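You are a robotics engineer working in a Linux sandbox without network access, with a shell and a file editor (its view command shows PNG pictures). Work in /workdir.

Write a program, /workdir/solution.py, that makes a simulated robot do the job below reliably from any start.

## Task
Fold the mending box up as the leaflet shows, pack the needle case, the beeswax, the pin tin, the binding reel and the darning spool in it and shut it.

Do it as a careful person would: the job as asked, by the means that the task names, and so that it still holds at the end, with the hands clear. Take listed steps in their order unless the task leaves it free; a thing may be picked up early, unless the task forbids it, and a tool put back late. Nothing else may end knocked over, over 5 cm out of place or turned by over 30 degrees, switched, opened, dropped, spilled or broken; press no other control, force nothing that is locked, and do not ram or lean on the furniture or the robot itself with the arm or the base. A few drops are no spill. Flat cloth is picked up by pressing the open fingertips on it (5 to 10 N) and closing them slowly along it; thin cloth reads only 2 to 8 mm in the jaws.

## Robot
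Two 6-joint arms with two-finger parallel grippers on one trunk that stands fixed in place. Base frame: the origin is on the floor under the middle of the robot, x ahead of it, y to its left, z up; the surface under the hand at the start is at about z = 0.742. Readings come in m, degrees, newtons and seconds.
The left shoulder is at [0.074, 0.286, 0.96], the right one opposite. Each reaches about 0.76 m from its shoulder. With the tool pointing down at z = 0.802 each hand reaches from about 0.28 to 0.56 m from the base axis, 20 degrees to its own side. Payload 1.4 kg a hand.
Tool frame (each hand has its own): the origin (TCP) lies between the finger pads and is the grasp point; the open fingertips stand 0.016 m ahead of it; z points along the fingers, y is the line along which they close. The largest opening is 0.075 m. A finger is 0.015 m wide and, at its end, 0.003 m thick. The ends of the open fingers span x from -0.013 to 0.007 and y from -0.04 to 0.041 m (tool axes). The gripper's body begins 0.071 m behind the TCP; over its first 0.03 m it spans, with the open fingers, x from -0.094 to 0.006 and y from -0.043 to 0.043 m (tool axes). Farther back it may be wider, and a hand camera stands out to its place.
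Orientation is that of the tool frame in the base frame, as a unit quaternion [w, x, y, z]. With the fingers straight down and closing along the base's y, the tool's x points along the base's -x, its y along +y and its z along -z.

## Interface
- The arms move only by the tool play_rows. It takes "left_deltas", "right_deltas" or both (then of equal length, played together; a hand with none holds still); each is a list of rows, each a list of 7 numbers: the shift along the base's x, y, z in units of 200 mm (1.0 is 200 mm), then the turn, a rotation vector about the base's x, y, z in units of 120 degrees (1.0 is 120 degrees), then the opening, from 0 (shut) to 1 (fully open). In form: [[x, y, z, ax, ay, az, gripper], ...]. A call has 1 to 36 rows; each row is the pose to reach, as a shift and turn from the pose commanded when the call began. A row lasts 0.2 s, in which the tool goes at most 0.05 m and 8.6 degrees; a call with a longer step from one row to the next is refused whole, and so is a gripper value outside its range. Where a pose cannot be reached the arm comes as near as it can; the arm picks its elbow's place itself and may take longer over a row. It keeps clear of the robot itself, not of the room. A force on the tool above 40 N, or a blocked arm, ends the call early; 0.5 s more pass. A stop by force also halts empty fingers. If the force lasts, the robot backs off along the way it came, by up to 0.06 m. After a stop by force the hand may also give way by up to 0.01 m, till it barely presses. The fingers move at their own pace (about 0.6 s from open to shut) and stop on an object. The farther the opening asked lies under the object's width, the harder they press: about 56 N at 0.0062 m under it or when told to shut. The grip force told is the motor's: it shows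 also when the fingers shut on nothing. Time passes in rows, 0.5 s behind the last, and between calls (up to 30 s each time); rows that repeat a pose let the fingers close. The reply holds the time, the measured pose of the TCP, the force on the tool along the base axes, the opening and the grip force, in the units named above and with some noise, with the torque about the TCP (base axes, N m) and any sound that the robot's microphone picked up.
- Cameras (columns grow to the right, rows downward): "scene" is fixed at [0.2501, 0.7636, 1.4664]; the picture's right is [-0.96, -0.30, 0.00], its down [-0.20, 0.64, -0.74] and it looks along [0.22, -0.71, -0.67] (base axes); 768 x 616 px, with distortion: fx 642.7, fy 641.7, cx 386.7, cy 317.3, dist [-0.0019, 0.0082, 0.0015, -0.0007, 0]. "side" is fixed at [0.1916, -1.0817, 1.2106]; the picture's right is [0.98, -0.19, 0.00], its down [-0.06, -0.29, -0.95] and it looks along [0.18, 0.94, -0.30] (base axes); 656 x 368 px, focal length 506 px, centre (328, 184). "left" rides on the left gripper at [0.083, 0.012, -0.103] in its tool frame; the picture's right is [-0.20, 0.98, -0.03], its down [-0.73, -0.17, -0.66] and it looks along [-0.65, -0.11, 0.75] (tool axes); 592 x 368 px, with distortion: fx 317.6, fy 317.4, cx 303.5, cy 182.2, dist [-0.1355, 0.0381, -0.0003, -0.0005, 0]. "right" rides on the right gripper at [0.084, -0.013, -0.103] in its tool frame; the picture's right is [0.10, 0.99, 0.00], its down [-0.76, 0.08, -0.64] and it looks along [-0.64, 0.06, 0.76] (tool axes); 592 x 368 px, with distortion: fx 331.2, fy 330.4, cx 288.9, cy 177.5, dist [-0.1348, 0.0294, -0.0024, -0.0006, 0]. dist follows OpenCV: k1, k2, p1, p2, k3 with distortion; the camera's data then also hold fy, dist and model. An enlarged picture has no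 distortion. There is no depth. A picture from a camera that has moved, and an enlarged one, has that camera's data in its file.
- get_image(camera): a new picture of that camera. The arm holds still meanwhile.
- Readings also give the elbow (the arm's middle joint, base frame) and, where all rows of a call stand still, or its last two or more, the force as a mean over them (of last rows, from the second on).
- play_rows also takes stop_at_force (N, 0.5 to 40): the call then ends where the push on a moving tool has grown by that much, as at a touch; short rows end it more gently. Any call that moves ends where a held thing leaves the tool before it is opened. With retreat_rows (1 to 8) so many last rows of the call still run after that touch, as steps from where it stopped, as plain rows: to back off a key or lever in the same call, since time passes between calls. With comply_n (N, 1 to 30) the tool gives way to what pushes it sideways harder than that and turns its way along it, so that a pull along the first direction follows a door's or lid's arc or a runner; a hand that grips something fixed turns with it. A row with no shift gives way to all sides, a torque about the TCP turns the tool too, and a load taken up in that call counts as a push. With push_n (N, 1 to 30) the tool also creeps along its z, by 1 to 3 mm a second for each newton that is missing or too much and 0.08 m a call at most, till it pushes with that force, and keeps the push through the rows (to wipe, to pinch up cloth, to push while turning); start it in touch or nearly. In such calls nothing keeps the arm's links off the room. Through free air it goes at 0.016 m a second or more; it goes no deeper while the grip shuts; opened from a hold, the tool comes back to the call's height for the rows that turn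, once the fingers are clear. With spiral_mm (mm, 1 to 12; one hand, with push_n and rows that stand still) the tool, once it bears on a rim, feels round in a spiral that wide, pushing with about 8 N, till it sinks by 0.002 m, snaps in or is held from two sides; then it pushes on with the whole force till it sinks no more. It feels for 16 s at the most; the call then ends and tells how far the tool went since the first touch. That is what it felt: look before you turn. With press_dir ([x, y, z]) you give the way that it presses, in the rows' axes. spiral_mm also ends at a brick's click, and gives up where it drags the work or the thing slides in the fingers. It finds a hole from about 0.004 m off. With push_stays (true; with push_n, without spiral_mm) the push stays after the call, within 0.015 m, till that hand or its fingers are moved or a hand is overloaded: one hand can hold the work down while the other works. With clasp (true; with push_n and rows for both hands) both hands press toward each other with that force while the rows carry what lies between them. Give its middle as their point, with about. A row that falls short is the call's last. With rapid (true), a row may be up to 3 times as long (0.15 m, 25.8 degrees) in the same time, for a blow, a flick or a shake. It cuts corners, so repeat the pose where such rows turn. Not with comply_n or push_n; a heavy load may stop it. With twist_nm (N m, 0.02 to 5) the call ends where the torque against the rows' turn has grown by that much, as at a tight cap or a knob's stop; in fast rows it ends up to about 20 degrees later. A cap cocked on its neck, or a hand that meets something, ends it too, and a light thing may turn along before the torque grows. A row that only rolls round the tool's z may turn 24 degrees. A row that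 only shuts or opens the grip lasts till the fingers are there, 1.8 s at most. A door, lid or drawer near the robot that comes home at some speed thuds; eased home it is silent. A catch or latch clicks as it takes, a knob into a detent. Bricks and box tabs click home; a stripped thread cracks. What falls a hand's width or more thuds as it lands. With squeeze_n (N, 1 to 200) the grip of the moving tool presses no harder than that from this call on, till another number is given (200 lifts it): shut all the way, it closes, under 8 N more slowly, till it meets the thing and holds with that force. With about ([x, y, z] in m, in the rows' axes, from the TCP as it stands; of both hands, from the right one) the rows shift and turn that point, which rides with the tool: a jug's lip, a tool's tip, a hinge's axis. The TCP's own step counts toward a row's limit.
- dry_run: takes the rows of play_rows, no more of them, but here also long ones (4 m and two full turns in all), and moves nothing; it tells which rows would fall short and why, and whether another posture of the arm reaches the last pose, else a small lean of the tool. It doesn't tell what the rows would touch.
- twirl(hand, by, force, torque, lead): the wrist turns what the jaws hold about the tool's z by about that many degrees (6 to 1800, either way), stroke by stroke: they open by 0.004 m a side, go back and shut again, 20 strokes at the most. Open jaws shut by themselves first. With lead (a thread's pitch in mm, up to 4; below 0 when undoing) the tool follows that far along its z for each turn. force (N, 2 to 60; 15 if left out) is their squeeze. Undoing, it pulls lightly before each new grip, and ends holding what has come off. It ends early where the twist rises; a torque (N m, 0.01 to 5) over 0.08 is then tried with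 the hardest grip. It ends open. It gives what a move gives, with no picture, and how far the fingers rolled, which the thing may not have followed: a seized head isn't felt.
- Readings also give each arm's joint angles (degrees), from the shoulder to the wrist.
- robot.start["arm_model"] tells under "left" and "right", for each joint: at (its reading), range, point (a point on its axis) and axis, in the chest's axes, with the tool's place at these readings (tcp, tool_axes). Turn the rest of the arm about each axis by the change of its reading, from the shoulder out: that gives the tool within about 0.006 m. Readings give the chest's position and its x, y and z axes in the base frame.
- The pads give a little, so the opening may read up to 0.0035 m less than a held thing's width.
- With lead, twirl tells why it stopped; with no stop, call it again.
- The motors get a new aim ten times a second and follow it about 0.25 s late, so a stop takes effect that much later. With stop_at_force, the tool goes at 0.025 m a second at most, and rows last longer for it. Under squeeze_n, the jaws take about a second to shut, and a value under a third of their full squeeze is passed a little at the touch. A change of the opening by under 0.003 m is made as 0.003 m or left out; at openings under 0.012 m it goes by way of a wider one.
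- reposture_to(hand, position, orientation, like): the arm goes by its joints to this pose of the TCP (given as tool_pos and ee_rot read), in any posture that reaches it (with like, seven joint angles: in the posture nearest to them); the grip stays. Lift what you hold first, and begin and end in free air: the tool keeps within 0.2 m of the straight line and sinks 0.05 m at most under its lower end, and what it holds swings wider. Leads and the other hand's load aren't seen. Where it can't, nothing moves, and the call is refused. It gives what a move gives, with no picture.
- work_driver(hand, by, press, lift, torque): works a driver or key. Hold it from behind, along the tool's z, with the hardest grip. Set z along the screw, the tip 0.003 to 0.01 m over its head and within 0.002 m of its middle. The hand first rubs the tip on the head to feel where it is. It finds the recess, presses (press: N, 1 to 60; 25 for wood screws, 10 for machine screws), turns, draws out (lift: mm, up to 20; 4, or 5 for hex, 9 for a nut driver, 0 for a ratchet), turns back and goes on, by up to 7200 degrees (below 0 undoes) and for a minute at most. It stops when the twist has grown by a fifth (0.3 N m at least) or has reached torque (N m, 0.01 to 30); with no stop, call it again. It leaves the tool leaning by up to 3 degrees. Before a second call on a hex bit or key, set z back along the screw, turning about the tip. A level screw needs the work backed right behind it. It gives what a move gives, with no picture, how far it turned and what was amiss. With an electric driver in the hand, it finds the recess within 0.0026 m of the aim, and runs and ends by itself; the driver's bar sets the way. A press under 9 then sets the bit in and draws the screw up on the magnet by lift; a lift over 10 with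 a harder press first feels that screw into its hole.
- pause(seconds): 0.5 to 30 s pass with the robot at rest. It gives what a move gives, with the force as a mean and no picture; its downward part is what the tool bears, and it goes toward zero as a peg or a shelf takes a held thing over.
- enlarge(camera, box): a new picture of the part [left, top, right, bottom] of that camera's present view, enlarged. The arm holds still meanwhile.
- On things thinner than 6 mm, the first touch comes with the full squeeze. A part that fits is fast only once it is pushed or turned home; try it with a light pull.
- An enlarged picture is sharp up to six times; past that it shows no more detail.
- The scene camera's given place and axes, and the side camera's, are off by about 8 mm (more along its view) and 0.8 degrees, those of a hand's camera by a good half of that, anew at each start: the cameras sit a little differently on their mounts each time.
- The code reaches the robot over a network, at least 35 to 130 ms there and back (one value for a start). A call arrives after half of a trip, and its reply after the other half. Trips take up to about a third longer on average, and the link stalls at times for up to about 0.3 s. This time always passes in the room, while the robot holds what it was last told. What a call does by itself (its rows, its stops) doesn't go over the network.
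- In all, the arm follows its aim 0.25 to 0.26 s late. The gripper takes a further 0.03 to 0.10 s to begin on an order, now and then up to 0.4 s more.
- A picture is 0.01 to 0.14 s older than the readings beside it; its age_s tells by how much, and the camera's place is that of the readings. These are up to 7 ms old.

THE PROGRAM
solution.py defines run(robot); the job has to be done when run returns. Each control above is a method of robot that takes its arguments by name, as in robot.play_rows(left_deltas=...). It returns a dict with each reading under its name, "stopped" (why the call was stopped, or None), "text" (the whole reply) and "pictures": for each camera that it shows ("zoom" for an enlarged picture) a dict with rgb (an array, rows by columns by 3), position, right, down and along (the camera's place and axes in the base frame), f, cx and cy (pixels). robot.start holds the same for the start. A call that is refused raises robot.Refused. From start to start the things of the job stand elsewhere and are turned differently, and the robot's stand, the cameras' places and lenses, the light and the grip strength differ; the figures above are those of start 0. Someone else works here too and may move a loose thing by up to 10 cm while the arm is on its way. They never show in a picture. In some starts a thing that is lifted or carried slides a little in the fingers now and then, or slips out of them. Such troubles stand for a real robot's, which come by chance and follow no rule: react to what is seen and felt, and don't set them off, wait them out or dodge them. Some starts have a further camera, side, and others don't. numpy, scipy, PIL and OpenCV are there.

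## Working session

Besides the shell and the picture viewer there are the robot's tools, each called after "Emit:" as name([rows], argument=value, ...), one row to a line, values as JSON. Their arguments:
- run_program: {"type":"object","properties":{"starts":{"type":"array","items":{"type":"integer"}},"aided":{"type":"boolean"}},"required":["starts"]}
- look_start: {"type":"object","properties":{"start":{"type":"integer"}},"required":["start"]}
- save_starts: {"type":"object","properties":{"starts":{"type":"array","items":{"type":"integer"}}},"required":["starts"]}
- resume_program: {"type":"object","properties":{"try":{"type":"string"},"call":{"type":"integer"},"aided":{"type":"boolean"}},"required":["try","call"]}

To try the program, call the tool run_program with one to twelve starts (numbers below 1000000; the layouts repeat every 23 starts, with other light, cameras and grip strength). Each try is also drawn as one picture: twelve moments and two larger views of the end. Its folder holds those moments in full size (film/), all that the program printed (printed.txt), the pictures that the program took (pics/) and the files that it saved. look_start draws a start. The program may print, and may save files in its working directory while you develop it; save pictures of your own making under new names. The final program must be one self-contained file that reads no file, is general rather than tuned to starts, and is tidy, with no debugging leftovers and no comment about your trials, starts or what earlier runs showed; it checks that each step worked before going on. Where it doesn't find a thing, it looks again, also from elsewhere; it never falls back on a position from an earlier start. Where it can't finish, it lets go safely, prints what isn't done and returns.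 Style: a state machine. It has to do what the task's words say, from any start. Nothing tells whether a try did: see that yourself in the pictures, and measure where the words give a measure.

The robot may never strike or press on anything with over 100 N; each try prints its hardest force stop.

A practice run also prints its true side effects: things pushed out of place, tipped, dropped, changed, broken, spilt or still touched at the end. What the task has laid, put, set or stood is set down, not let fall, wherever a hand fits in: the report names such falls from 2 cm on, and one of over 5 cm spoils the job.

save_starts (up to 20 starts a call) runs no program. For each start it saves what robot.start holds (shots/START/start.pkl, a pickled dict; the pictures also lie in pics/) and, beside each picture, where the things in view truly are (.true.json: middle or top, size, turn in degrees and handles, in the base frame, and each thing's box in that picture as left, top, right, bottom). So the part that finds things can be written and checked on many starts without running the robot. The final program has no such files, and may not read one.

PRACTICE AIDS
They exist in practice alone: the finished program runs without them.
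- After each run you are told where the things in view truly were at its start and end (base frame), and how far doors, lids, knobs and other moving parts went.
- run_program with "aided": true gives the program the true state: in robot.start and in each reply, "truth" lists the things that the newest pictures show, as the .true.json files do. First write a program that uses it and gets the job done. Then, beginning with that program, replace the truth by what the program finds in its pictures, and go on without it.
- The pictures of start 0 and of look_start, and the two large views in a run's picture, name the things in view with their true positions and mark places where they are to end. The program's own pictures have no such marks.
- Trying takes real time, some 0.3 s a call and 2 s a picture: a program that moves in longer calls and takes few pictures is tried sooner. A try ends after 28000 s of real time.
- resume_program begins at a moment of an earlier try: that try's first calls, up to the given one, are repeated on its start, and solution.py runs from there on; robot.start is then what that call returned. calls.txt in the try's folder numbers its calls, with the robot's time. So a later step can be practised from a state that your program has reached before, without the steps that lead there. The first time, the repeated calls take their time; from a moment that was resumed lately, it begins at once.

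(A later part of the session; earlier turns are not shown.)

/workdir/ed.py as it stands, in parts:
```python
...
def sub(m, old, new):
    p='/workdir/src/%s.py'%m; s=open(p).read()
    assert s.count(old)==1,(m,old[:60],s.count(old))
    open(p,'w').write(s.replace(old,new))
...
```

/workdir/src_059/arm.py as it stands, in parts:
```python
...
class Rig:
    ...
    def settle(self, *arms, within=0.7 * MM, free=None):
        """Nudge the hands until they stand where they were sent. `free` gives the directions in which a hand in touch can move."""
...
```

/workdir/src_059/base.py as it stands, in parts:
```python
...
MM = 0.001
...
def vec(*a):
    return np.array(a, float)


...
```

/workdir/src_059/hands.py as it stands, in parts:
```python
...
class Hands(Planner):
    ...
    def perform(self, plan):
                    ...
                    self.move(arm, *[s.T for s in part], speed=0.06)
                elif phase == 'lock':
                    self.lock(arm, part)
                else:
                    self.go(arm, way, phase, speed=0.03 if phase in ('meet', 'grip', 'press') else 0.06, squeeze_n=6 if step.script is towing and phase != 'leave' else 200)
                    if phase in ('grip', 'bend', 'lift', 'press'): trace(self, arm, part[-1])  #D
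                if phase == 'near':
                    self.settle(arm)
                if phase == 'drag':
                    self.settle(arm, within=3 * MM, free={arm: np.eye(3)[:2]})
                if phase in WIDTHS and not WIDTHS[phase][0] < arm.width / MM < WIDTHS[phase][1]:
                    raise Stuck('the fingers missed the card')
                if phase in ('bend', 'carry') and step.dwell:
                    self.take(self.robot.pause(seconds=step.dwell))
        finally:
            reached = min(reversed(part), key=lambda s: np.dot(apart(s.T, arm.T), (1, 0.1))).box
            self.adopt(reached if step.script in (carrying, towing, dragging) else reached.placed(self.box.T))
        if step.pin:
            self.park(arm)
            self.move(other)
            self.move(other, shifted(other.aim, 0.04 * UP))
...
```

```bash
cd /workdir && cat src/job.py src/debug.py; cat dryall.sh; cat ed.py
```

```text
# ---------------------------------------------------------------------------------------------
# The job, as a state machine. After every action the next state is read from what was seen.
# ---------------------------------------------------------------------------------------------

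POSTURES = [dict(tilt=tilt, bearing=bearing, roll=roll, follow=follow) for tilt, step in ((0, 360), (20, 60), (40, 45))
            for bearing in range(0, 360, step) for roll in range(0, 360, 45) for follow in (0, 0.7)]
State = namedtuple('State', 'task due action tries')


class Job(Hands):
    def __init__(self, robot):
        super().__init__(robot)
        self.ready, self.upset = False, False
        self.squared, self.packed, self.bends, self.tries = set(), set(), {}, Counter()

    def states(self):
        """The states in the leaflet's order: the task, whether it is still due, its action, and how often that may run."""
        def open_tray(due):
            return lambda: not self.box.locked and due()

        return [State('clear the hands', lambda: self.upset, self.recover, 30),
                State('find the box', lambda: not self.ready, self.prepare, 3),
                State('raise the side walls', open_tray(self.low_sides), self.raise_side, 16),
                State('fold in the ears', self.open_ears, self.fold_ear, 14),
                State('raise the front wall', open_tray(lambda: self.under(14, ['front'])), lambda: self.rock('front', [65], 0), 5),
                State('square the side walls', open_tray(lambda: set(SIDES) - self.squared), self.square_side, 14),
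                State('lock the front wall', lambda: not self.box.locked, self.roll_front, 6),
                State('press the tabs home', lambda: self.clicks < 2 and self.tries['press the tabs home'] < 4, self.seat_tabs, 4),
                State('raise the back wall', lambda: self.under(22, ['back']), self.raise_back, 5),
                State('fold the wings and the flap', lambda: not self.lid_down() and self.under(82, WINGS) + self.under(42, ['flap']), self.fold_edge, 14),
                State('pack the items', lambda: len(self.packed) < len(KINDS), self.pack, 20),
                State('shut the lid', lambda: self.box['back'] + self.box['lid'] < 176, self.shut, 5)]

    def run(self):
        """Go from state to state till nothing is due, or a state has had its tries or runs into the same trouble again and again."""
        troubles = Counter()
        while state := next((state for state in self.states() if state.due()), None):
            if self.tries[state.task] == state.tries or max(troubles.values(), default=0) > 4:
                break
            if self.ready and not self.tries[state.task]: save(self, state.task.split()[0] + '_' + state.task.split()[2])  #D
            self.tries[state.task] += 1
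            try:
                state.action()
                self.setbacks *= state.action == self.recover
            except Exception as trouble:
                log('STUCK', state.task, trouble if isinstance(trouble, Stuck) else __import__('traceback').format_exc()); save(self, 'stuck%d' % SPY.n)  #D
                troubles[state.task, str(trouble)] += 1
                self.upset, self.setbacks = True, self.setbacks + 1
        with suppress(Stuck, self.robot.Refused):
            self.let_go()
        final(self)  #D
        if state:
            print('Not done: %s.' % ', '.join(state.task for state in self.states()[1:] if state.due()))
            print(*('Trouble in trying to %s: %s.' % pair for pair in troubles), sep='\n')
        else:
            print('The box is folded, packed and shut.')

    def under(self, angle, creases):
        return [name for name in creases if self.box[name] < angle]

    def low_sides(self):
        """The side walls that are yet to be raised; one that has just sprung back a little too far gets one more go."""
        return [side for side in SIDES if len(self.under(50, ears_of(side))) == 2
                and self.box[side] < (83 if side in self.worked and self.tries[side] < 3 else 70)]

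    def open_ears(self):
        """The ears that are neither folded in nor held by the wall behind them."""
        return [ear for ear in self.under(80, EARS) if self.under(40, ['front' if ear.startswith('ear') else 'back']) and ear in self.box.loose]

    def lid_down(self):
        return self.box['back'] + self.box['lid'] > 135

    def overbend(self, crease, usual, wanted):
        """How far to bend a crease: farther than last time, if it then sprang back a little too far."""
        short = wanted - self.box[crease]
        return np.clip(self.bends.get(crease, 0) + min(short, 10), usual, usual + 20) if short < 22 else usual

    def bend(self, steps):
        before, plan = self.box, self.work(steps)
        crease = plan.step.worked[0]
        self.bends[crease] = plan.option.get('angle', 0)
        self.tries[crease] += 1
        if self.box[crease] < min(before[crease] + 5, 60):
            raise Stuck('the crease %s has not bent' % crease)
    def recover(self):
        self.let_go()
        if self.ready:
            self.survey(*self.worked)
        self.upset = False

    def prepare(self):
        self.find_blank()
        self.map_ground([self.fixed_shot(min(self.fixed))])
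        shots = [shot for arm in self.arms for shot in self.calibrate(arm)]
        for y in (0.35, 0.1, -0.1):
            shots += self.view_from(vec(0.42, y, self.table), 0.42)
        self.park(*self.arms)
        self.refind_blank()
        self.map_ground(shots + [self.fixed_shot(min(self.fixed))])
        self.seek_items(KINDS)
        self.ground.mark_board(self.items.values())
        show_ground(self, shots)  #D
        self.ready = True

    def raise_side(self):
        """A flat side wall gives no hold; so one of its ears is lifted first, and the wall swung up by that in two goes."""
        steps = []
        for side in self.low_sides():
            ears = ears_of(side)
            if self.box[side] < 25 and len(self.under(18, ears)) == 2:
                steps += [Step(ear_lift, choices(ear=[ear], flip=FLIPS, follow=[0.35]), [ear], pin=(20, FLOOR)) for ear in ears]
            else:
                ear = max(ears, key=self.box.angles.get)
                angle, backward, dwell = (85, 0, 0) if self.box[side] < 25 else (152, 12, 10)
                options = choices(ear=[ear], twist=(0, 12, 24, 36), skew=range(-50, 71, 15), flip=FLIPS, angle=[angle], backward=[backward])
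                steps.append(Step(side_fold, options, [side, ear], dwell))
        self.bend(steps)

    def fold_ear(self):
        self.bend([Step(ear_fold, [dict(posture, ear=ear, angle=self.overbend(ear, 153, 89)) for posture in POSTURES], [ear], 8, (12, FLOOR))
                   for ear in self.open_ears()])
        self.squared.clear()

    def rock(self, crease, angles, dwell):
        options = choices(crease=[crease], side=SIDES, along=(40, 28), skew=(0, 10, 20, 30, 38, 42, 46), flip=FLIPS, angle=angles)
        self.bend([Step(rocking, options, [crease], dwell)])

    def raise_back(self):
        self.rock('back', (90, 84, 78), 10)

    def square_side(self):
        steps = [carry_step([side], [], [95 - self.box[side]], worked=[side], dwell=5) for side in SIDES if side not in self.squared]
        self.squared.update(self.work(steps).step.worked)

    def roll_front(self):
        """The narrow top cannot be told from the inner wall by sight, but it is always the first to bend."""
        curl = self.box['top'] + self.box['inner']
        top = min(0.9 * curl, 56)
        self.box = self.box.bent(top=top, inner=curl - top)
        self.squared, self.clicks = set(), 0
        options = choices(x=(-30, 0, 30), skew=(-40, -20, 0, 20, 40), flip=FLIPS, tilt=(20, 30, 40))
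        try:
            self.work([Step(rolling, options, ['front', 'inner'], pin=(25, list(itertools.product((-50, -25, 0, 25, 50), (10, 35)))))])
        except Cramped:
            self.raise_back()  # With its lid off the table the carton needs less room.

    def seat_tabs(self):
        x, force = [(0, 22), (50, 26), (-50, 26), (0, 30)][self.tries['press the tabs home'] - 1]
        self.work([Step(seating, choices(x=[x], force=[force], skew=(-20, 0, 20), roll=range(0, 360, 30)), ['front'])])

    def fold_edge(self):
        """Wings take two goes, as the wrist cannot turn far enough for one."""
        bends = [('flap', self.overbend('flap', 108, 52), 0)] if self.box['flap'] < 42 else []
        bends += [(wing, 100, 0) if self.box[wing] < 30 else (wing, self.overbend(wing, 150, 89), 10) for wing in self.under(82, WINGS)]
        self.bend([Step(edge_fold, choices(panel=[panel], along=(-40, 40), skew=range(-60, 61, 15), flip=FLIPS, twist=(0, 18, 35),
                                           sink=(0, 20, 40) if panel == 'flap' else (0, 25), angle=[angle]), [panel], dwell) for panel, angle, dwell in bends])

    def pack(self):
        """Pack the item that is hardest to reach; after the last one, see that all lie where the lid can shut over them."""
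        self.worked, left = (), [name for name in KINDS if name not in self.packed]
        found = set(left) - set(self.seek_items(left))
        if not found:
            raise Stuck('the %s is nowhere to be seen' % left[0])
        name = max(sorted(found), key=lambda name: min(np.linalg.norm(self.items[name].T[:3, 3] - arm.base) for arm in self.arms))
        try:
            self.transfer(name)
        except Cramped:
            if not stowed(self.box, self.items[name]):
                raise
        self.packed.add(name)
        if len(self.packed) == len(KINDS):
            unseen = self.spot_items(KINDS, self.view_from(self.box.at(0, 0), 0.26))
            if unseen:
                self.seek_items(unseen)
            self.packed = {name for name, item in self.items.items() if stowed(self.box, item)}
            self.survey()

    def shut(self):
        def team_at(*terms):
            if self.box not in stocks:
                stocks[self.box] = [Repertoire(self.box, step) for step in steps]
            return self.duet(stocks[self.box][0], stocks[self.box][1:], *terms)

        stocks, skews = {}, range(-45, 46, 15)
        steps = [Step(lid_push, choices(x=(-30, 0, 30), tilt=(30, 40, 52), bearing=range(120, 241, 20), roll=(-30, 0, 30, 150, 180, 210))),
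                 Step(steadying, choices(depth=(8, 10, 13), skew=skews, flip=FLIPS)), Step(tucking, choices(x=(-25, 0, 25), skew=skews, flip=FLIPS))]
        push, hold, tuck = self.arrange(team_at)
        self.worked = ('back', 'lid', 'flap')
        self.lower_lid(push, hold)
        self.tuck_flap(push, tuck)
        self.survey('back', 'lid')


def run(robot):
    robot = spy(robot)  #D
    Job(robot).run()

import pickle, time as _time
np.set_printoptions(linewidth=200, suppress=True, precision=2)
class Spy:
    """dev wrapper: counts calls, keeps truth"""
    def __init__(s, robot):
        s.r = robot; s.start = robot.start; s.Refused = robot.Refused; s.n = 0; s.truth = {}; s.last = None; s.clock = 0
    def __getattr__(s, name):
        def f(**kw):
            s.n += 1
            r = getattr(s.r, name)(**kw); s.last = r; s.clock = r.get('clock', s.clock)
            if name in ('play_rows', 'pause'): s.truth = {}
            elif 'truth' in r: s.truth.update({t['name'].replace('mending box ', ''): t for t in r['truth']})
            odd = [l for l in r['text'].splitlines() if not l.startswith(('left_', 'right_', 'clock', 'chest', 'taken', 'stops so far')) and 'joints allow' not in l and 'times; it' not in l]
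            if odd: log('  REPLY', odd)
            return r
        return f
SPY = None
def log(*a):
    with open('log.txt', 'a') as f: print('[%d %.0fs]' % (SPY.n, SPY.clock) if SPY else '', *[round(float(x), 2) if isinstance(x, (float, np.floating)) else x for x in a], file=f)
def spy(robot):
    global SPY
    SPY = Spy(robot); return SPY
TRUE = {'left side': 'sideL', 'right side': 'sideR', 'left front ear': 'earL', 'right front ear': 'earR', 'left back ear': 'rearL', 'right back ear': 'rearR', 'front wall': 'front', 'wall top': 'top', 'inner wall': 'inner', 'back wall': 'back', 'lid': 'lid', 'left lid wing': 'wingL', 'right lid wing': 'wingR', 'lid flap': 'flap'}
def true_angles(): return {TRUE[k]: t['now'] for k, t in SPY.truth.items() if k in TRUE}
def tell(*a):
    b = SPY.truth.get('mending box', {})
    log(*a, '| TRUE', b.get('centre'), b.get('yaw'), b.get('tilt'), ' '.join('%s=%g' % kv for kv in sorted(true_angles().items()) if kv[1]))
def plain(o):
    if isinstance(o, dict): return {k: plain(v) for k, v in o.items()}
    if isinstance(o, (list, tuple)): return (list if isinstance(o, list) else tuple)(plain(v) for v in o)
    if isinstance(o, Arm): return {'__arm': o.side}
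    if type(o).__name__ in ('Carton', 'View', 'Shot', 'Item', 'Ground'): return {'__c': type(o).__name__, 'd': plain({k: v for k, v in o.__dict__.items() if k not in ('colour', 'pale', 'dark', 'grain')})}
    return o
def unplain(o, arms):
    if isinstance(o, dict):
        if '__arm' in o: return arms[o['__arm']]
        if '__c' in o:
            c = globals()[o['__c']]; x = c.__new__(c); x.__dict__.update(unplain(o['d'], arms))
            return Item(x.name, x.T, x.scale, getattr(x, 'tipped', 0)) if c is Item else x
        return {k: unplain(v, arms) for k, v in o.items()}
    if isinstance(o, (list, tuple)): return type(o)(unplain(v, arms) for v in o)
    return o
def save(b, name):
    d = plain({k: v for k, v in b.__dict__.items() if k != 'robot'})
    pickle.dump((d, {a.side: a.__dict__ for a in b.arms}, SPY.n), open('ck_%s.pkl' % name, 'wb')); log('SAVED', name)
def load(path, cls, robot=None):
    d, ad, n = pickle.load(open(path, 'rb')); arms = {}
    for k, v in ad.items(): arms[k] = Arm.__new__(Arm); arms[k].__dict__.update({'push': np.zeros(3), **v})
    b = cls.__new__(cls); b.__dict__.update(unplain(d, arms))
    b.tries = Counter(b.tries)
    if robot: b.robot = spy(robot); SPY.n = n
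    return b
def local(b, P): return apply(inv(b.box.T), P) / MM

MEND = False
def true_pose(t): return pose(rot(UP * t['yaw'] * DEG), t['centre'])
def true_box(b):
    if 'mending box' not in SPY.truth or not hasattr(b, 'off'): return None
    T = b.off @ true_pose(SPY.truth['mending box']); T[2, 3] = b.box.T[2, 3]
    return Carton(T, {**b.box.angles, **true_angles()})
def jpeg(shots):
    out = plain(shots)
    for s in out: s['d']['rgb'] = cv2.imencode('.webp', s['d']['rgb'], [cv2.IMWRITE_WEBP_QUALITY, 101])[1]
    return out
def check_box(b, r, shots, guess, worked, unsure):
    t = true_box(b); e = ''
    if t: e = 'ERR %.1fmm %.1f ' % tuple(np.divide(apart(t.T, r.box.T), (MM, DEG))) + ' '.join('%s%+.0f' % (k, r.box[k] - v) for k, v in true_angles().items() if abs(r.box[k] - v) > 4) + ' tilt' * (SPY.truth['mending box'].get('tilt', 0) > 1)
    log('  ' + (worked if isinstance(worked, str) else 'survey (%.3f %.3f %.0f) ' % (*r.box.T[:2, 3], heading(r.box.T) / DEG) + ' '.join('%s=%.0f' % (k, r.box[k]) for k in worked)), '%d %.2f' % share(r.found), *unsure, e)
    pickle.dump(dict(plain(dict(true=t, known=list(true_angles()), guess=guess, worked=worked, got=r.box)), shots=jpeg(shots)), open('look_%04d.pkl' % SPY.n, 'wb'))
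def mend_box(b):
    t = true_box(b)
    if t and MEND and (apart(t.T, b.box.T)[0] > .006 or any(abs(b.box[k] - v) > 9 for k, v in true_angles().items() if k not in ('top', 'inner'))): log('MENDED'); b.box = t
def check_item(b, name, item, shots):
    t = SPY.truth.get(name)
    if hasattr(b, 'off'):
        e = (item.T[:3, 3] + UP * item.size[2] / 2 - apply(b.off, t['centre'])) / MM if t and item else np.zeros(3)
        if not item or np.abs(e).max() > 5 or item.tipped:
            log('  item', name, item and item.note, e); pickle.dump(dict(plain(dict(true=t, box=b.box, table=b.table)), shots=jpeg(shots)), open('item_%04d.pkl' % SPY.n, 'wb'))
    return item
def show_ground(b, shots):
    s = b.fixed_shot(min(b.fixed)); g = b.ground
    if 'mending box' in SPY.truth: b.off = b.box.T @ inv(true_pose(SPY.truth['mending box']))
    im = sample(s.rgb, s.project(np.dstack([CELLS, 0 * CELLS[..., 0] + b.table]))) // 2
    im[g.edge < 0, 2] += 100; im[g.board < 0, 1] += 100; im[g.tall < 0, 0] += 120; cv2.imwrite('ground.png', im[::-1, ::-1, ::-1])
    pickle.dump(dict(plain(dict(box=b.box, items=b.items, truth=SPY.truth)), shots=jpeg(shots + [s])), open('ground.pkl', 'wb')); log('items', len(b.items))
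def trace(b, arm, s):
    if not hasattr(b, 'off'): return
    b.robot.get_image(camera=min(b.fixed))
    log('    .', s.phase, 'err', (arm.tip - apply(arm.aim, TIP)) @ b.box.T[:3, :3] / MM, 'F %.1f w %.1f' % (np.linalg.norm(arm.push), arm.width / MM), *[('pin', np.round((o.tip - apply(o.aim, TIP)) @ b.box.T[:3, :3] / MM).tolist()) for o in [b.other(arm)] if s.phase == 'lock'],
        ' '.join('%s=%.0f/%.0f' % (k, v, s.box[k]) for k, v in sorted(true_angles().items()) if abs(v - b.box[k]) > 4 or abs(v - s.box[k]) > 4))
def final(b):
    b.robot.get_image(camera='scene'); tell('END')
#!/bin/bash
cd /workdir; rm -f /tmp/dry_*.txt; echo ${@:-$(seq 0 22)} | tr ' ' '\n' | xargs -P2 -I{} sh -c 'python3 dry.py {} > /tmp/dry_{}.txt 2>&1'
cat /tmp/dry_*.txt | grep -v "^The box\|^Not done" | cut -c1-150
"""tiny patch helpers"""
def sub(m, old, new):
    p='/workdir/src/%s.py'%m; s=open(p).read()
    assert s.count(old)==1,(m,old[:60],s.count(old))
    open(p,'w').write(s.replace(old,new))
def between(m, a, b, new):
    p='/workdir/src/%s.py'%m; s=open(p).read()
    i=s.index(a); j=s.index(b,i) if b else len(s)
    open(p,'w').write(s[:i]+new+s[j:])
```

```bash
cd /workdir && cat src/watch.py src/bench.py
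```

```text
# ---------------------------------------------------------------------------------------------
# Looking: calibration on the flat blank, then keeping track of the carton and the items
# ---------------------------------------------------------------------------------------------


class Watcher(Bench):
    def all_balls(self):
        return np.vstack([arm.balls(arm.q, arm.width) for arm in self.arms])

    def hand_shot(self, arm):
        pic = self.robot.get_image(camera=arm.side)['pictures'][arm.side]
        return Shot(pic, arm.camera(arm.q), self.all_balls(), (0.25 * DEG, MM), self.white.get(arm.side))

    def fixed_shot(self, camera, points=None):
        """A fixed camera's picture, enlarged round the points if there are any."""
        view = self.fixed[camera]
        if points is None:
            pic = self.robot.get_image(camera=camera)['pictures'][camera]
        else:
            U, size = np.nan_to_num(view.project(points)), vec(view.w, view.h)
            half = size * np.clip(((np.ptp(U, axis=0) + 30) / size).max(), 0.2, 0.95) / 2
            middle = np.clip((U.max(0) + U.min(0)) / 2, half, size - half)
            pic = self.robot.enlarge(camera=camera, box=[int(v) for v in (*(middle - half), *(middle + half))])['pictures']['zoom']
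        return Shot(pic, view.T, self.all_balls(), (0.05 * DEG, MM), self.white.get(camera))

    def register(self, camera):
        """Find a fixed camera's true pose from the flat blank. Tells whether it sees enough of it."""
        for points in (None, self.box.outline()):
            shot = self.fixed_shot(camera, points)
            shot.slack = np.repeat((0.8 * DEG, 20 * MM), 3)
            if points is None:
                shot.T = shot.swing_onto(self.box, 3)
            _, (self.fixed[camera].T,), found, _ = fit(self.box, [shot])
        count, part = share(found)
        log('register', camera, count, part)  #D
        if count > 100 and part > 0.7:
            self.white[camera] = shot.card_colour(self.box)
        return camera in self.white

    def find_blank(self):
        """Find the flat blank, and with it the table's height and the fixed cameras' true poses."""
        for _ in PARKING:
            self.park(*self.arms)
            for camera in sorted(self.fixed):
                shot = self.fixed_shot(camera)
                shot.slack = np.repeat((0.8 * DEG, 8 * MM), 3)
                box, _, found, _ = fit(search_blank(shot, self.table), [shot], place=(0, 0, 0.1, 0.03, 0.03, 0.008), radii=(8, 6, 4, 3, 2))
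                count, part = share(found)
                log('blank', camera, count, part)  #D
                if count > 120 and part > 0.7:
                    self.box, self.table = box, box.T[2, 3] - THICK / 2
                    self.fixed = {name: view for name, view in self.fixed.items() if self.register(name)}
                    return
            for arm in self.arms:
                arm.parking.append(arm.parking.pop(0))
        raise Stuck('the flat box is nowhere to be seen')

    def refind_blank(self):
        """Follow the flat blank with a fixed camera; returns how far it has moved."""
        before = self.box
        shot = self.fixed_shot(min(self.fixed), before.outline())
        box, _, found, _ = fit(before, [shot], place=(0, 0, 0.1, 0.03, 0.03, 0), radii=(14, 8, 5, 3, 2))
        if share(found)[1] < 0.8:
            shot = self.fixed_shot(min(self.fixed))
            box, _, found, _ = fit(search_blank(shot, before.T[2, 3]), [shot], place=(0, 0, 0.1, 0.03, 0.03, 0))
        if share(found)[0] < 60 or share(found)[1] < 0.65:
            return None
        self.box = box
        return np.linalg.norm(box.outline() - before.outline(), axis=1).max()

    def telling_postures(self, arm, count):
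        """Postures whose pictures of the blank together tell most about the arm's errors."""
        lens, nudges, offers = Shot(self.lenses[arm.side]), np.diag(ERROR_SPREAD) * 0.01, []
        lens.dark[:] = 0
        back = inv(self.box.T)
        tries = self.random.uniform(vec(-35, 0, 40, -15, 50, -110), vec(85, 80, 140, 82, 130, 110), (60000, 6)) * DEG
        others = self.other(arm).balls(self.other(arm).goal, OPEN)
        for q, T in zip(tries, arm.chain(tries)[0]):
            x, y, z = apply(back, T[:3, 3])
            short = np.linalg.norm((T[:3, 3] - arm.base)[:2]) - np.linalg.norm((self.box.T[:3, 3] - arm.base)[:2])
            if not 0.075 < z < 0.2 or T[2, 2] > -0.6 or math.hypot(x, y) > 0.27 or short > 0.09:
                continue
            lens.balls = arm.balls(q, OPEN)
            index, flat, U, n, _ = lens.edges(self.box, arm.camera(q))
            if len(U) < 130 or min(self.room(arm, lens.balls), ball_gap(lens.balls, others)) < 0.03:
                continue
            P, tip = self.box.carry(index, flat), apply(arm.true_chain(q)[0], TIP)
            J = np.nan_to_num([((lens.project(P, arm.camera(q, arm.errors + d)) - U) * n).sum(1) * 100 for d in nudges])
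            K = np.array([apply(arm.true_chain(q, arm.errors + d)[0], TIP) - tip for d in nudges])
            offers.append((q, J @ J.T / 30, K @ K.T))
            if len(offers) == 120:
                break
        if len(offers) < count:
            raise Stuck('the %s camera gets no good view of the box' % arm.side)
        known, weight, chosen = np.eye(len(nudges)), sum(o[2] for o in offers), []
        for _ in range(count):
            q, gain, _ = offers.pop(int(np.argmin([np.trace(np.linalg.solve(known + o[1], weight)) for o in offers])))
            known = known + gain
            chosen.append(q)
        return sorted(chosen, key=lambda q: q[5])

    def sight(self, arm, q):
        """Go to a posture and find the blank's edges in the hand camera's picture."""
        self.travel(arm, q, OPEN)
        shot = self.hand_shot(arm)
        shot.slack = np.repeat((3 * DEG, 15 * MM), 3)
        shot.T = shot.swing_onto(self.box, 8)
        found, = fit(self.box, [shot], radii=(12, 8, 5, 3, 2)).found
        count, part = share([found])
        if count > 60 and part > 0.75:
            return arm.q.copy(), shot, self.box, {key: value[found['good']][::2] for key, value in found.items()}

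    def calibrate(self, arm):
        """Find the errors of an arm's readings and of its camera's mount, with the blank as the target. Gives the shots."""
        def misses(x, sightings):
            return [shot.misses(box, arm.camera(q, ERROR_USUAL + x * ERROR_SPREAD), found) for q, shot, box, found in sightings]

        def solve(sightings):
            x = least_squares(lambda x: np.r_[np.concatenate(misses(x, sightings)) / 3, x], np.zeros(len(ERROR_USUAL))).x
            return x, np.array([np.sqrt((r ** 2).mean()) for r in misses(x, sightings)])

        sightings = []
        for count in (11, 8, 8):
            for q in self.telling_postures(arm, count):
                seen = self.sight(arm, q)
                if seen is None or solve(sightings + [seen])[1].max() > 1.5:
                    self.refind_blank()
                    seen = self.sight(arm, q)
                if seen:
                    x, rms = solve(sightings + [seen])
                    if rms.max() < 2:
                        sightings.append(seen)
                        arm.errors = ERROR_USUAL + x * ERROR_SPREAD
            self.park(arm)
            if (self.refind_blank() or 0) > 2 * MM:
                sightings, arm.errors = [], ERROR_USUAL.copy()
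            if len(sightings) >= 9:
                log('cal', arm.side, len(sightings), rms, arm.errors[:8] / DEG, arm.errors[8:11] / MM, arm.errors[11:14] / DEG, arm.errors[14:17] / MM)  #D
                self.white[arm.side] = np.median([shot.card_colour(box) for _, shot, box, _ in sightings], 0)
                for q, shot, box, _ in sightings:
                    shot.T, shot.white = arm.camera(q), shot.card_colour(box)
                return [shot for _, shot, _, _ in sightings]
        raise Stuck('the %s arm could not be calibrated' % arm.side)

    def view_from(self, point, distance, bearing=None):
        """A list with a hand camera's shot of the point, or an empty one where neither hand can see it."""
        for arm in sorted(self.arms, key=lambda arm: np.linalg.norm(arm.base - point - (0 if bearing is None else 0.2 * level_axes(bearing)[0]))):
            self.park(self.other(arm))
            q = self.vantage(arm, point, distance, bearing)
            if q is not None:
                self.travel(arm, q, OPEN)
                return [self.hand_shot(arm)]
        return []

    def views_of(self, points, margin):
        around = points[:, None] + margin * np.vstack([np.eye(3), -np.eye(3)[:2]])
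        return [self.fixed_shot(camera, around.reshape(-1, 3)) for camera in self.fixed]

    def map_ground(self, shots):
        self.ground = Ground(self.box, shots)
        self.spot_items(KINDS, shots)
        self.ground.mark_board(self.items.values())

    def level(self, point):
        """The height of whatever an item at this point would stand on; None where there can be none."""
        if self.contains(point):
            return self.table + THICK
        if lookup(self.ground.hull, point) > 0 and min(np.linalg.norm((point - arm.base)[:2]) for arm in self.arms) < 0.75:
            return self.table + BOARD * (lookup(self.ground.taken, point) < 0.008)

    def spot_items(self, names, shots, tips=()):
        """Look for these items in the shots, lying as before or tipped by `tips`; returns the names of those that are not there."""
        missing = []
        for name in names:
            known = [self.items[name]] if name in self.items else self.items.values()
            near = np.mean([item.T[:3, 3] for item in known], 0) if known else None
            item = find_item(name, shots, self.table, self.level, near, [self.items[name].tipped if name in self.items else 0, *tips])
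            item = check_item(self, name, item, shots)  #D
            if item:
                self.items[name] = item
            else:
                missing.append(name)
        self.mind()
        return missing

    def seek_items(self, names):
        """Look for these items, on any face, from one place after another; returns the names of those that stay unseen."""
        self.park(*self.arms)
        last = np.array([item.T[:3, 3] for name, item in self.items.items() if name in names or len(self.items) < len(KINDS)] or [vec(0.45, -0.1, self.table)])
        names = self.spot_items(names, self.views_of(last, 0.11), TIPS)
        for point, distance, bearing in ((None, 0.22, None), (None, 0.3, math.pi), (self.box.at(0, 0), 0.28, None), (vec(0.4, 0, self.table), 0.4, None)):
            for name in list(names)[:None if point is None else 1]:
                if name in names:
                    there = self.items[name].T[:3, 3] if name in self.items else last.mean(0)
                    names = self.spot_items(names, self.view_from(there if point is None else point, distance, bearing), TIPS)
        for x, y in itertools.product((0.3, 0.5), (0.1, -0.15, 0.35)):
            if names:
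                self.park(*self.arms)
                names = self.spot_items(names, self.views_of(vec(x, y, self.table)[None], 0.15), TIPS)
        return names

    def survey(self, *worked):
        """Find the carton with the arms out of the way, looking from more sides while it or a crease just worked is in doubt."""
        self.park(*self.arms)
        guess, extra = self.box, []
        shots = self.views_of(guess.outline(), 0.04)
        for bearing, reach, turn in ((None, 0.14, 40), (-2.0, 0.14, 40), (2.0, 0.2, 180), (math.pi, 0, 0), (None, 0, 0)):
            result = find_carton(guess, shots + extra, 0.032, 12, worked)
            if share(result.found)[1] < 0.7 and reach:
                wide = self.views_of(guess.outline(), reach) + extra
                moved = search_place(guess, wide, reach, turn)
                if np.dot(apart(moved.T, result.box.T), (1, 0.1)) > 0.01 and credit(moved, wide).sum() > credit(guess.placed(result.box.T), wide).sum():
                    guess, shots = moved, self.views_of(moved.outline(), 0.04)
                    result = find_carton(guess, shots + extra, 0.012, 4, worked)
            count, part = share(result.found)
            unsure = [name for name in result.box.loose if in_doubt(result, shots + extra, name, name in worked)]
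            check_box(self, result, shots + extra, guess, worked, unsure)  #D
            if count > 120 and part > 0.7 and result.doubt['floor'] < 1.5 and not unsure or len(extra) == 4:
                break
            extra += self.view_from(result.box.outline()[EDGE_OF == NAMES.index(unsure[0])].mean(0) if unsure else result.box.at(0, 40), 0.28, bearing)
        if count < 80 or part < 0.5:
            raise Stuck('the box is not to be made out')
        self.adopt(result.box)
        mend_box(self)  #D

    def glance(self, *arms):
        """Make sure, with the hands at the work, that the carton has stayed where it was."""
        shots = self.views_of(self.box.outline(), 0.02) + [self.hand_shot(arm) for arm in arms]
        result = fit(self.box, shots, (0, 0, 0.02, 0.003, 0.003, 0), dict.fromkeys(NAMES[1:], 0.5), (6, 4, 3, 2))
        count, part = share(result.found)
        check_box(self, result, shots, self.box, 'glance', [])  #D
        if count > 50 and part > 0.55:
            self.adopt(result.box)
        elif sum(len(f['good']) for f in result.found) > 100 and part < 0.45:
            raise Stuck('the box has been moved')


# ---------------------------------------------------------------------------------------------
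# The bench: what is known about the surroundings, and safe travel through them
# ---------------------------------------------------------------------------------------------

PARKING = [vec(swing, -28, 114, 70, 90, 0) * DEG for swing in (-45, -62, -25, -80, 0, 22)]


class Bench(Rig):
    def __init__(self, robot):
        super().__init__(robot)
        self.random = np.random.default_rng(1)
        self.fixed = {name: View(pic) for name, pic in robot.start['pictures'].items() if name in ('scene', 'side')}
        self.lenses = {arm.side: robot.start['pictures'][arm.side] for arm in self.arms}
        for arm in self.arms:
            arm.parking = sorted(PARKING, key=lambda q: self.hidden_by(arm.balls(q, OPEN)))
        self.table = 0.742
        self.box, self.ground = None, Ground()
        self.white, self.items = {}, {}
        self.mind()

    def contains(self, point):
        return (np.abs(apply(inv(self.box.T), point)[:2]) < vec(HALF_W, HALF_D) * MM).all()

    def loose_items(self):
        return [item for item in self.items.values() if not self.contains(item.T[:3, 3])]

    def mind(self, but=None):
        """Keep clear of all items outside the carton but the named one."""
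        self.things = np.vstack([vec(9, 9, 9, 0)] + [item.balls for item in self.loose_items() if item.name != but])

    def adopt(self, box):
        """Take this for the carton's state; what is in it goes along."""
        M = box.T @ inv(self.box.T)
        self.items.update({name: item.placed(M @ item.T) for name, item in self.items.items() if self.contains(item.T[:3, 3])})
        self.box = box

    def hidden_by(self, balls):
        """How much of the space in front of the robot the balls hide from the scene camera, in steps of 2 percent."""
        P = np.mgrid[0.2:0.65:0.03, -0.3:0.5:0.03, 0.75:0.86:0.1].reshape(3, -1).T
        return round(50 * behind(balls, P, self.fixed['scene'].T[:3, 3]).mean())

    def own_room(self, arm, B):
        """The least room between an arm's balls and the robot's trunk or its own shoulder. A pose that is only commanded needs it too."""
        shelf = box_distance(B[..., :3] - arm.errors[8:11], (-0.3, -0.5, 0), (0.16, 0.5, 0.865))
        trunk = np.minimum(shelf, np.hypot(B[..., 0] + 0.02, B[..., 1]) - 0.06) - B[..., 3]
        hand, shoulder = B[..., LINKS:, :], B[..., :4, :] + vec(0, 0, -0.04, 0.012) * np.eye(4)[:, :1]
        own = np.linalg.norm(hand[..., None, :3] - shoulder[..., None, :, :3], axis=-1) - hand[..., 3:] - shoulder[..., None, :, 3]
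        return np.minimum(trunk[..., 3:].min(-1), own.min((-1, -2)))

    def room(self, arm, B):
        """The same, with the things that stand about."""
        height = B[..., 2] - self.table
        about = np.minimum(np.maximum(lookup(self.ground.tall, B), height - TALL), np.maximum(lookup(self.ground.board, B), height - BOARD) + 0.025) - B[..., 3]
        low = height - B[..., 3] < 0.08
        about[low] = np.minimum(about[low], ball_gap(B[low][:, None], self.things) + 0.014)
        return np.minimum(self.own_room(arm, B), about.min(-1))

    def clearances(self, arm, Q, gap):
        """For each posture, the arm's room from what stands about, from the other arm, the table and the carton."""
        other = self.other(arm)
        others = np.vstack([other.balls(q, other.gap) for q in (other.q, other.goal + other.lean(other.goal, other.push))])
        B = np.concatenate([arm.balls(Q, gap), arm.balls(Q, arm.gap)[:, LINKS:LINKS + FINGERS]], 1)
        return np.stack([self.room(arm, B), ball_gap(B, others), (B[..., 2] - B[..., 3]).min(-1) - self.table,
                         panel_gaps(self.box.stack, B).min((1, 2)) if self.box else np.ones(len(Q))], 1)

    def travel(self, arm, q, gap=None, margin=0.025):
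        """Take an arm to joint readings q, round everything in its way."""
        gap = arm.gap if gap is None else gap
        ends = np.array([arm.goal, q])
        least = np.minimum(self.clearances(arm, ends, gap) - 2 * MM, margin)

        def passable(a, b):
            P = np.linspace(a, b, int(np.abs(b - a) @ vec(0.55, 0.55, 0.4, 0.22, 0.2, 0.13) / 0.015) + 2)
            needed = np.minimum(margin, least + 0.06 * np.abs(P[:, None] - ends).max(2, keepdims=True)).min(1)
            return all((self.clearances(arm, P[k], gap) >= needed[k]).all() for k in (slice(1, None, 8), slice(None)))

        def raised(p, height, back=0):
            return np.clip(arm.reach(shifted(backed(arm.true_chain(p)[0], back), UP * height)), arm.low, arm.high)

        def routes():
            yield [q]
            for height in (0.04, 0.09, 0.15):
                yield [raised(arm.goal, height), raised(q, height), q]
                ups = [raised(p, *self.random.uniform(-0.03, 0.12, 2)) for p in (arm.goal, q)]
                via = np.mean(ups, 0) + self.random.uniform() * (PARKING[0] - np.mean(ups, 0)) * (0, 1, 1, 0, 0, 0)
                via = np.clip(via + self.random.normal(size=6) * (5 + tries / 10) * DEG, arm.low, arm.high)
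                yield [[via, q], [ups[0], via, ups[1], q], [via, ups[1], q], [ups[0], via, q]][tries % 4]

        route = next((route for route in routes() if all(passable(a, b) for a, b in zip([arm.goal] + route, route))), None)
        if route is None:
            raise Stuck('no free way for the %s arm' % arm.side)
        self.play({arm: [(p, gap, np.zeros(3)) for p in route]}, 0.22, 40)
        if np.greater(apart(arm.T, arm.aim), (0.008, 2 * DEG)).any():
            log('   astray', arm.side, np.divide(apart(arm.T, arm.aim), (MM, DEG)), arm.bias / MM)  #D
            self.take(self.robot.pause(seconds=0.5))
            arm.restart()
            self.play({arm: [(q, gap, np.zeros(3))]})

    def park(self, *arms, clear_of=()):
        """Stand the arms aside where they hide least, clear of each other and of these sets of balls."""
        for arm in arms + arms[:-1]:
            other = self.other(arm)
            balls = np.vstack([other.balls(other.goal, other.gap), *clear_of])
            q = max(arm.parking, key=lambda q: min(ball_gap(arm.balls(q, OPEN), balls), 0.06))
            if np.abs(arm.goal - q).max() > DEG:
                self.travel(arm, q)

    def vantage(self, arm, point, distance, bearing=None):
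        """A posture from which the hand's camera looks down on the point, if wished from this bearing; or None."""
        Q = self.random.uniform(vec(-30, -20, 35, -30, 40, -112), vec(85, 80, 140, 84, 140, 112), (40000, 6)) * DEG
        C = arm.camera(Q)
        toward = point - C[:, :3, 3]
        far = np.linalg.norm(toward, axis=1)
        toward /= far[:, None]
        wish = -UP if bearing is None else -unit(UP + 0.7 * level_axes(bearing)[0])
        cost = 3 * np.abs(np.log(far / distance)) + 2 * np.linalg.norm(toward - wish, axis=1) + 0.4 * np.abs(Q - arm.goal).max(1)
        centred = np.where((toward * C[:, :3, 2]).sum(1) > 0.97)[0]
        Q = Q[centred[np.argsort(cost[centred])[:150]]]
        Q = Q[self.clearances(arm, Q, OPEN).min(1) > 0.035] if len(Q) else Q
        return Q[0] if len(Q) else None
```

```bash
cd /workdir && python3 - <<'EOF'
from ed import *
sub('hands', """                if phase == 'drag':
                    self.settle(arm, within=3 * MM, free={arm: np.eye(3)[:2]})
""", """                if phase == 'drag':
                    unloaded = arm.bias
                    self.settle(arm, within=3 * MM, free={arm: np.eye(3)[:2]})
                    arm.bias = unloaded
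""")
sub('watch', "[vec(0.45, -0.1, self.table)]", "[vec(0.45, 0, self.table)]")
sub('job', """has not bent' % crease)
    def recover""", """has not bent' % crease)

    def recover""")
EOF
cat src/carton.py src/vision.py; head -12 src/track.py src/things.py src/ways.py src/plan.py
```

```text
# ---------------------------------------------------------------------------------------------
# The carton: rigid panels on creases. Flat coordinates in mm: x to the right, y toward the lid.
# ---------------------------------------------------------------------------------------------

THICK = 3 * MM
HALF_W, HALF_D, WALL = 91.5, 76.55, 43.3
PANELS = {}


def add_panel(name, parent, hinge, away, outline, creases):
    """`creases` numbers the sides of the outline that are folds rather than cuts."""
    PANELS[name] = dict(parent=parent, hinge=vec(*hinge, 0) * MM, axis=np.cross(vec(*away, 0), UP),
                        outline=np.array(outline, float) * MM, creases=creases)


def add_pair(name, parent, hinge, away, outline, creases):
    for side, m in (('L', vec(-1, 1)), ('R', vec(1, 1))):
        add_panel(name + side, parent if parent in PANELS else parent + side, hinge * m, away * m, outline * m, creases)


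def mirrored(*half):
    return list(half) + [(-x, y) for x, y in reversed(half)]


add_panel('floor', None, (0, 0), (0, 1), mirrored((91.5, -76.55), (91.5, 76.55)), (0, 1, 2, 3))
add_pair('side', 'floor', (91.5, 0), (1, 0), [(91.5, -73.2), (134.9, -73.2), (134.9, 73.2), (91.5, 73.2)], (0, 2, 3))
add_pair('ear', 'side', (114, -73.2), (0, -1), [(94.8, -73.2), (94.8, -130), (123, -130), (133, -109.8), (133, -73.2)], (4,))
add_pair('rear', 'side', (114, 73.2), (0, 1), [(133, 73.2), (133, 103.5), (123, 124), (95, 124), (95, 73.2)], (4,))
add_panel('front', 'floor', (0, -76.55), (0, -1), mirrored((93.1, -119.8), (93.1, -76.55)), (1, 3))
add_panel('top', 'front', (0, -119.8), (0, -1), mirrored((89.3, -126.5), (89.3, -119.8)), (1, 3))
add_panel('inner', 'top', (0, -126.5), (0, -1),
          mirrored((32.7, -168.4), (35.2, -171.4), (65.6, -171.4), (68.1, -168.4), (85.8, -168.4), (89.3, -126.5)), (5,))
add_panel('back', 'floor', (0, 76.55), (0, 1), mirrored((91.9, 76.55), (91.9, 119.7)), (1, 3))
add_panel('lid', 'back', (0, 119.7), (0, 1), mirrored((88.4, 119.7), (88.4, 263.2)), (0, 1, 2, 3))
add_pair('wing', 'lid', (87, 191), (1, 0), [(88.4, 126.3), (95.3, 128.3), (101.1, 132.3), (108.2, 140), (115.4, 150.9),
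                                            (122.3, 164.9), (122.3, 243), (88.4, 256.2)], (7,))
add_panel('flap', 'lid', (0, 263.2), (0, 1), mirrored((82.8, 263.2), (70.6, 298.4)), (3,))
SLOT = np.array([(32.2, -72.9), (32.2, -68.4), (68.6, -68.4), (68.6, -72.9)]) * MM
NAMES = list(PANELS)
SIDES, EARS, WINGS = ('sideL', 'sideR'), ('rearL', 'rearR', 'earL', 'earR'), ('wingL', 'wingR')
LOCKED = dict(top=81.5, inner=97.5, sideL=88.6, sideR=88.6, earL=89.5, earR=89.5, rearL=88.5, rearR=88.5)
PARENT = np.array([NAMES.index(panel['parent'] or 'floor') for panel in PANELS.values()])


def edge_points(spacing=4 * MM):
    """Points along the cut edges and the hinges, their outward normals, their panel's number, and which are on a cut."""
    found = []
    loops = [(i, p['outline'], p['creases'], 1) for i, p in enumerate(PANELS.values())]
    for index, outline, creases, outward in loops + [(0, SLOT * (m, 1), (), -1) for m in (1, -1)]:
        sense = outward * np.sign(cv2.contourArea(outline.astype(np.float32), True))
        for k, (a, b) in enumerate(zip(outline, np.roll(outline, -1, 0))):
            length = np.linalg.norm(b - a)
            t = (b - a) / length
            out = sense * vec(t[1], -t[0], 0)
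            hinge = index > 0 and out @ np.cross(PANELS[NAMES[index]]['axis'], UP) > 0.99
            if (hinge or k not in creases) and length > 6 * MM:
                found += [[*(a + s * t), 0, *out, index, k not in creases] for s in np.linspace(2.5 * MM, length - 2.5 * MM, int(length / spacing))]
    found = np.array(found)
    return found[:, :3], found[:, 3:6], found[:, 6].astype(int), found[:, 7] > 0


EDGE_AT, EDGE_OUT, EDGE_OF, IS_CUT = edge_points()


def within(polygon, P):
    a, b = polygon, np.roll(polygon, -1, 0)
    x, y = P[:, :1], P[:, 1:2]
    spans = (a[:, 1] > y) != (b[:, 1] > y)
    return (spans & (x < a[:, 0] + (y - a[:, 1]) * (b[:, 0] - a[:, 0]) / (b[:, 1] - a[:, 1] + 1e-12))).sum(1) % 2 == 1


class Carton:
    """The pose of the floor's middle, and each crease's angle in degrees."""

    def __init__(self, T, angles=None):
        self.T = T
        self.angles = dict.fromkeys(NAMES[1:], 0.0)
        self.angles.update(angles or {})
        frames = {'floor': T}
        for name in NAMES[1:]:
            p = PANELS[name]
            frames[name] = frames[p['parent']] @ turn_about(p['hinge'], p['axis'], self.angles[name] * DEG)
        self.frame = frames
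        self.stack = np.array(list(frames.values()))
        self.locked = bool(self['front'] > 70)  # without its tabs in the floor, the front wall springs open
        self.held = {name: angle for name, angle in LOCKED.items() if self.locked and (self['back'] > 20 or not name.startswith('rear'))}
        self.loose = [name for name in NAMES[1:] if name not in self.held]

    def __getitem__(self, name):
        return self.angles[name]

    def bent(self, **angles):
        return Carton(self.T, {**self.angles, **angles})

    def placed(self, T):
        return Carton(T, self.angles)

    def at(self, x, y, z=0.0, panel='floor'):
        return apply(self.frame[panel], vec(x, y, z) * MM)

    def along(self, x, y, z=0.0, panel='floor'):
        return self.frame[panel][:3, :3] @ vec(x, y, z)

    def carry(self, index, flat):
        """Where flat points on the numbered panels are."""
        F = self.stack[index]
        return np.einsum('nij,nj->ni', F[:, :3, :3], flat) + F[:, :3, 3]

    def outline(self):
        return self.carry(EDGE_OF, EDGE_AT)

    def hides(self, eye, P, own):
        """Which points lie behind another panel than their own."""
        hidden = np.zeros(len(P), bool)
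        for i, panel in enumerate(PANELS.values()):
            back = inv(self.stack[i])
            e, Q = apply(back, eye), apply(back, P)
            face = np.sign(e[2]) * THICK / 2
            k = np.where(((Q[:, 2] - face) * np.sign(e[2]) < -0.6 * MM) & (own != i))[0]
            if len(k):
                for level in (face, np.clip(Q[k, 2], -THICK / 2, THICK / 2)):
                    hidden[k] |= within(panel['outline'], Q[k] + (e - Q[k]) * ((level - Q[k, 2]) / (e[2] - Q[k, 2]))[:, None])
        return hidden


def box_distance(P, low, high):
    return np.linalg.norm(np.maximum(np.maximum(np.subtract(low, P), P - high), 0), axis=-1)


def ball_gap(A, B):
    """The least room between each set of balls in A and the one set B."""
    return ((cdist(A.reshape(-1, 4)[:, :3], B[:, :3]) - B[:, 3]).min(1).reshape(A.shape[:-1]) - A[..., 3]).min(-1)


def panel_gaps(frames, balls):
    """The room between each ball and each panel, as [..., ball, panel]."""
    gaps = []
    for i, panel in enumerate(PANELS.values()):
        F = frames[..., i, :3, :]
        local = (balls[..., :3] - F[..., None, :, 3]) @ F[..., :3]
        gaps.append(box_distance(local, [*panel['outline'].min(0), -THICK / 2], [*panel['outline'].max(0), THICK / 2]) - balls[..., 3])
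    return np.stack(gaps, -1)


class View:
    """A picture with its lens and the camera's pose (x right, y down, z along)."""

    def __init__(self, pic):
        self.rgb = np.asarray(pic['rgb'])
        self.h, self.w = self.rgb.shape[:2]
        axes = np.column_stack([pic['right'], pic['down'], pic['along']])
        self.T = pose(Rot.from_matrix(axes).as_matrix(), pic['position'])
        self.f = vec(pic['f'], pic.get('fy', pic['f']))
        self.c = vec(pic['cx'], pic['cy']) - 0.5
        self.dist = np.array(pic.get('dist', np.zeros(5)), float)

    def project(self, P, T=None):
        """Pixels of points; nan for those outside the lens's field."""
        T = self.T if T is None else T
        Q = (np.asarray(P, float) - T[:3, 3]) @ T[:3, :3]
        z = np.where(Q[..., 2] > 0.01, Q[..., 2], np.nan)
        x, y = Q[..., 0] / z, Q[..., 1] / z
        k1, k2, p1, p2, k3 = self.dist
        r = x * x + y * y
        g = np.where(r < 2.5, 1 + r * (k1 + r * (k2 + r * k3)), np.nan)
        u = x * g + 2 * p1 * x * y + p2 * (r + 2 * x * x)
        v = y * g + p1 * (r + 2 * y * y) + 2 * p2 * x * y
        return np.stack([u, v], -1) * self.f + self.c

    def rays(self, U):
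        K = np.array([[self.f[0], 0, self.c[0]], [0, self.f[1], self.c[1]], [0, 0, 1]])
        xy = cv2.undistortPoints(np.asarray(U, float).reshape(-1, 1, 2), K, self.dist).reshape(-1, 2)
        return np.c_[xy, np.ones(len(xy))] @ self.T[:3, :3].T

    def inside(self, U, margin=3):
        return (U[..., 0] > margin) & (U[..., 0] < self.w - 1 - margin) & (U[..., 1] > margin) & (U[..., 1] < self.h - 1 - margin)


def sample(image, U):
    """Bilinear values of an image at pixels of any shape; 0 outside."""
    flat = np.nan_to_num(U.reshape(-1, 2), nan=-9).astype(np.float32)
    n = len(flat)
    flat = np.vstack([flat, np.zeros((1024 - n % 1024, 2), np.float32)]).reshape(-1, 1024, 2)
    out = cv2.remap(image, flat, None, cv2.INTER_LINEAR)
    return out.reshape((-1,) + image.shape[2:])[:n].reshape(U.shape[:-1] + image.shape[2:])
==> src/track.py <==


def behind(balls, P, eye):
    """Which points lie behind one of the balls."""
    centre, radius = balls[:, :3] - eye, balls[:, 3] + 3 * MM
    keep = np.linalg.norm(centre, axis=1) > radius + 0.02
    centre, radius = centre[keep], radius[keep]
    far = np.linalg.norm(P - eye, axis=1, keepdims=True)
    t = (P - eye) / far @ centre.T
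    return (((centre ** 2).sum(1) - t ** 2 < radius ** 2) & (t > 0) & (t < far + radius)).any(1)



==> src/things.py <==


# ---------------------------------------------------------------------------------------------
# The table and the things on it
# ---------------------------------------------------------------------------------------------

CELL, CORNER = 5 * MM, vec(0, -0.6)
CELLS = np.moveaxis(np.mgrid[:200, :290], 0, -1) * CELL + CORNER
BOARD, TALL = 9 * MM, 0.35


def distances(cells):

==> src/ways.py <==


# ---------------------------------------------------------------------------------------------
# Ways to work the carton. Each gives the hand's stations for one choice of grip and posture.
# ---------------------------------------------------------------------------------------------

Station = namedtuple('Station', 'phase T gap box touch push', defaults=((), np.zeros(3)))
BLADE = np.array([(x, y, 16 - back) for back in np.arange(0.3, 50) for x in (5.5, 0, -6.5 - 0.7 * back) for y in (0, 3 + back / 7)]) * MM


def choices(**values):
    return [dict(zip(values, row)) for row in itertools.product(*values.values())]

==> src/plan.py <==


class Repertoire:
    """All the ways of one step, as arrays, with what each leaves between the hand and the carton."""

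    def __init__(self, box, step):
        made = [(option, *step.script(box, **option)) for option in step.options]
        made = [m for m in made if m[2] < 1]
        self.box, self.step, self.options, self.cost = box, step, [m[0] for m in made], np.array([m[2] for m in made])
        self.ways = [m[1] for m in made]
        self.T, self.gap, self.push = (np.array([[getattr(s, field) for s in way] for way in self.ways]) for field in ('T', 'gap', 'push'))
        self.known = {}
```

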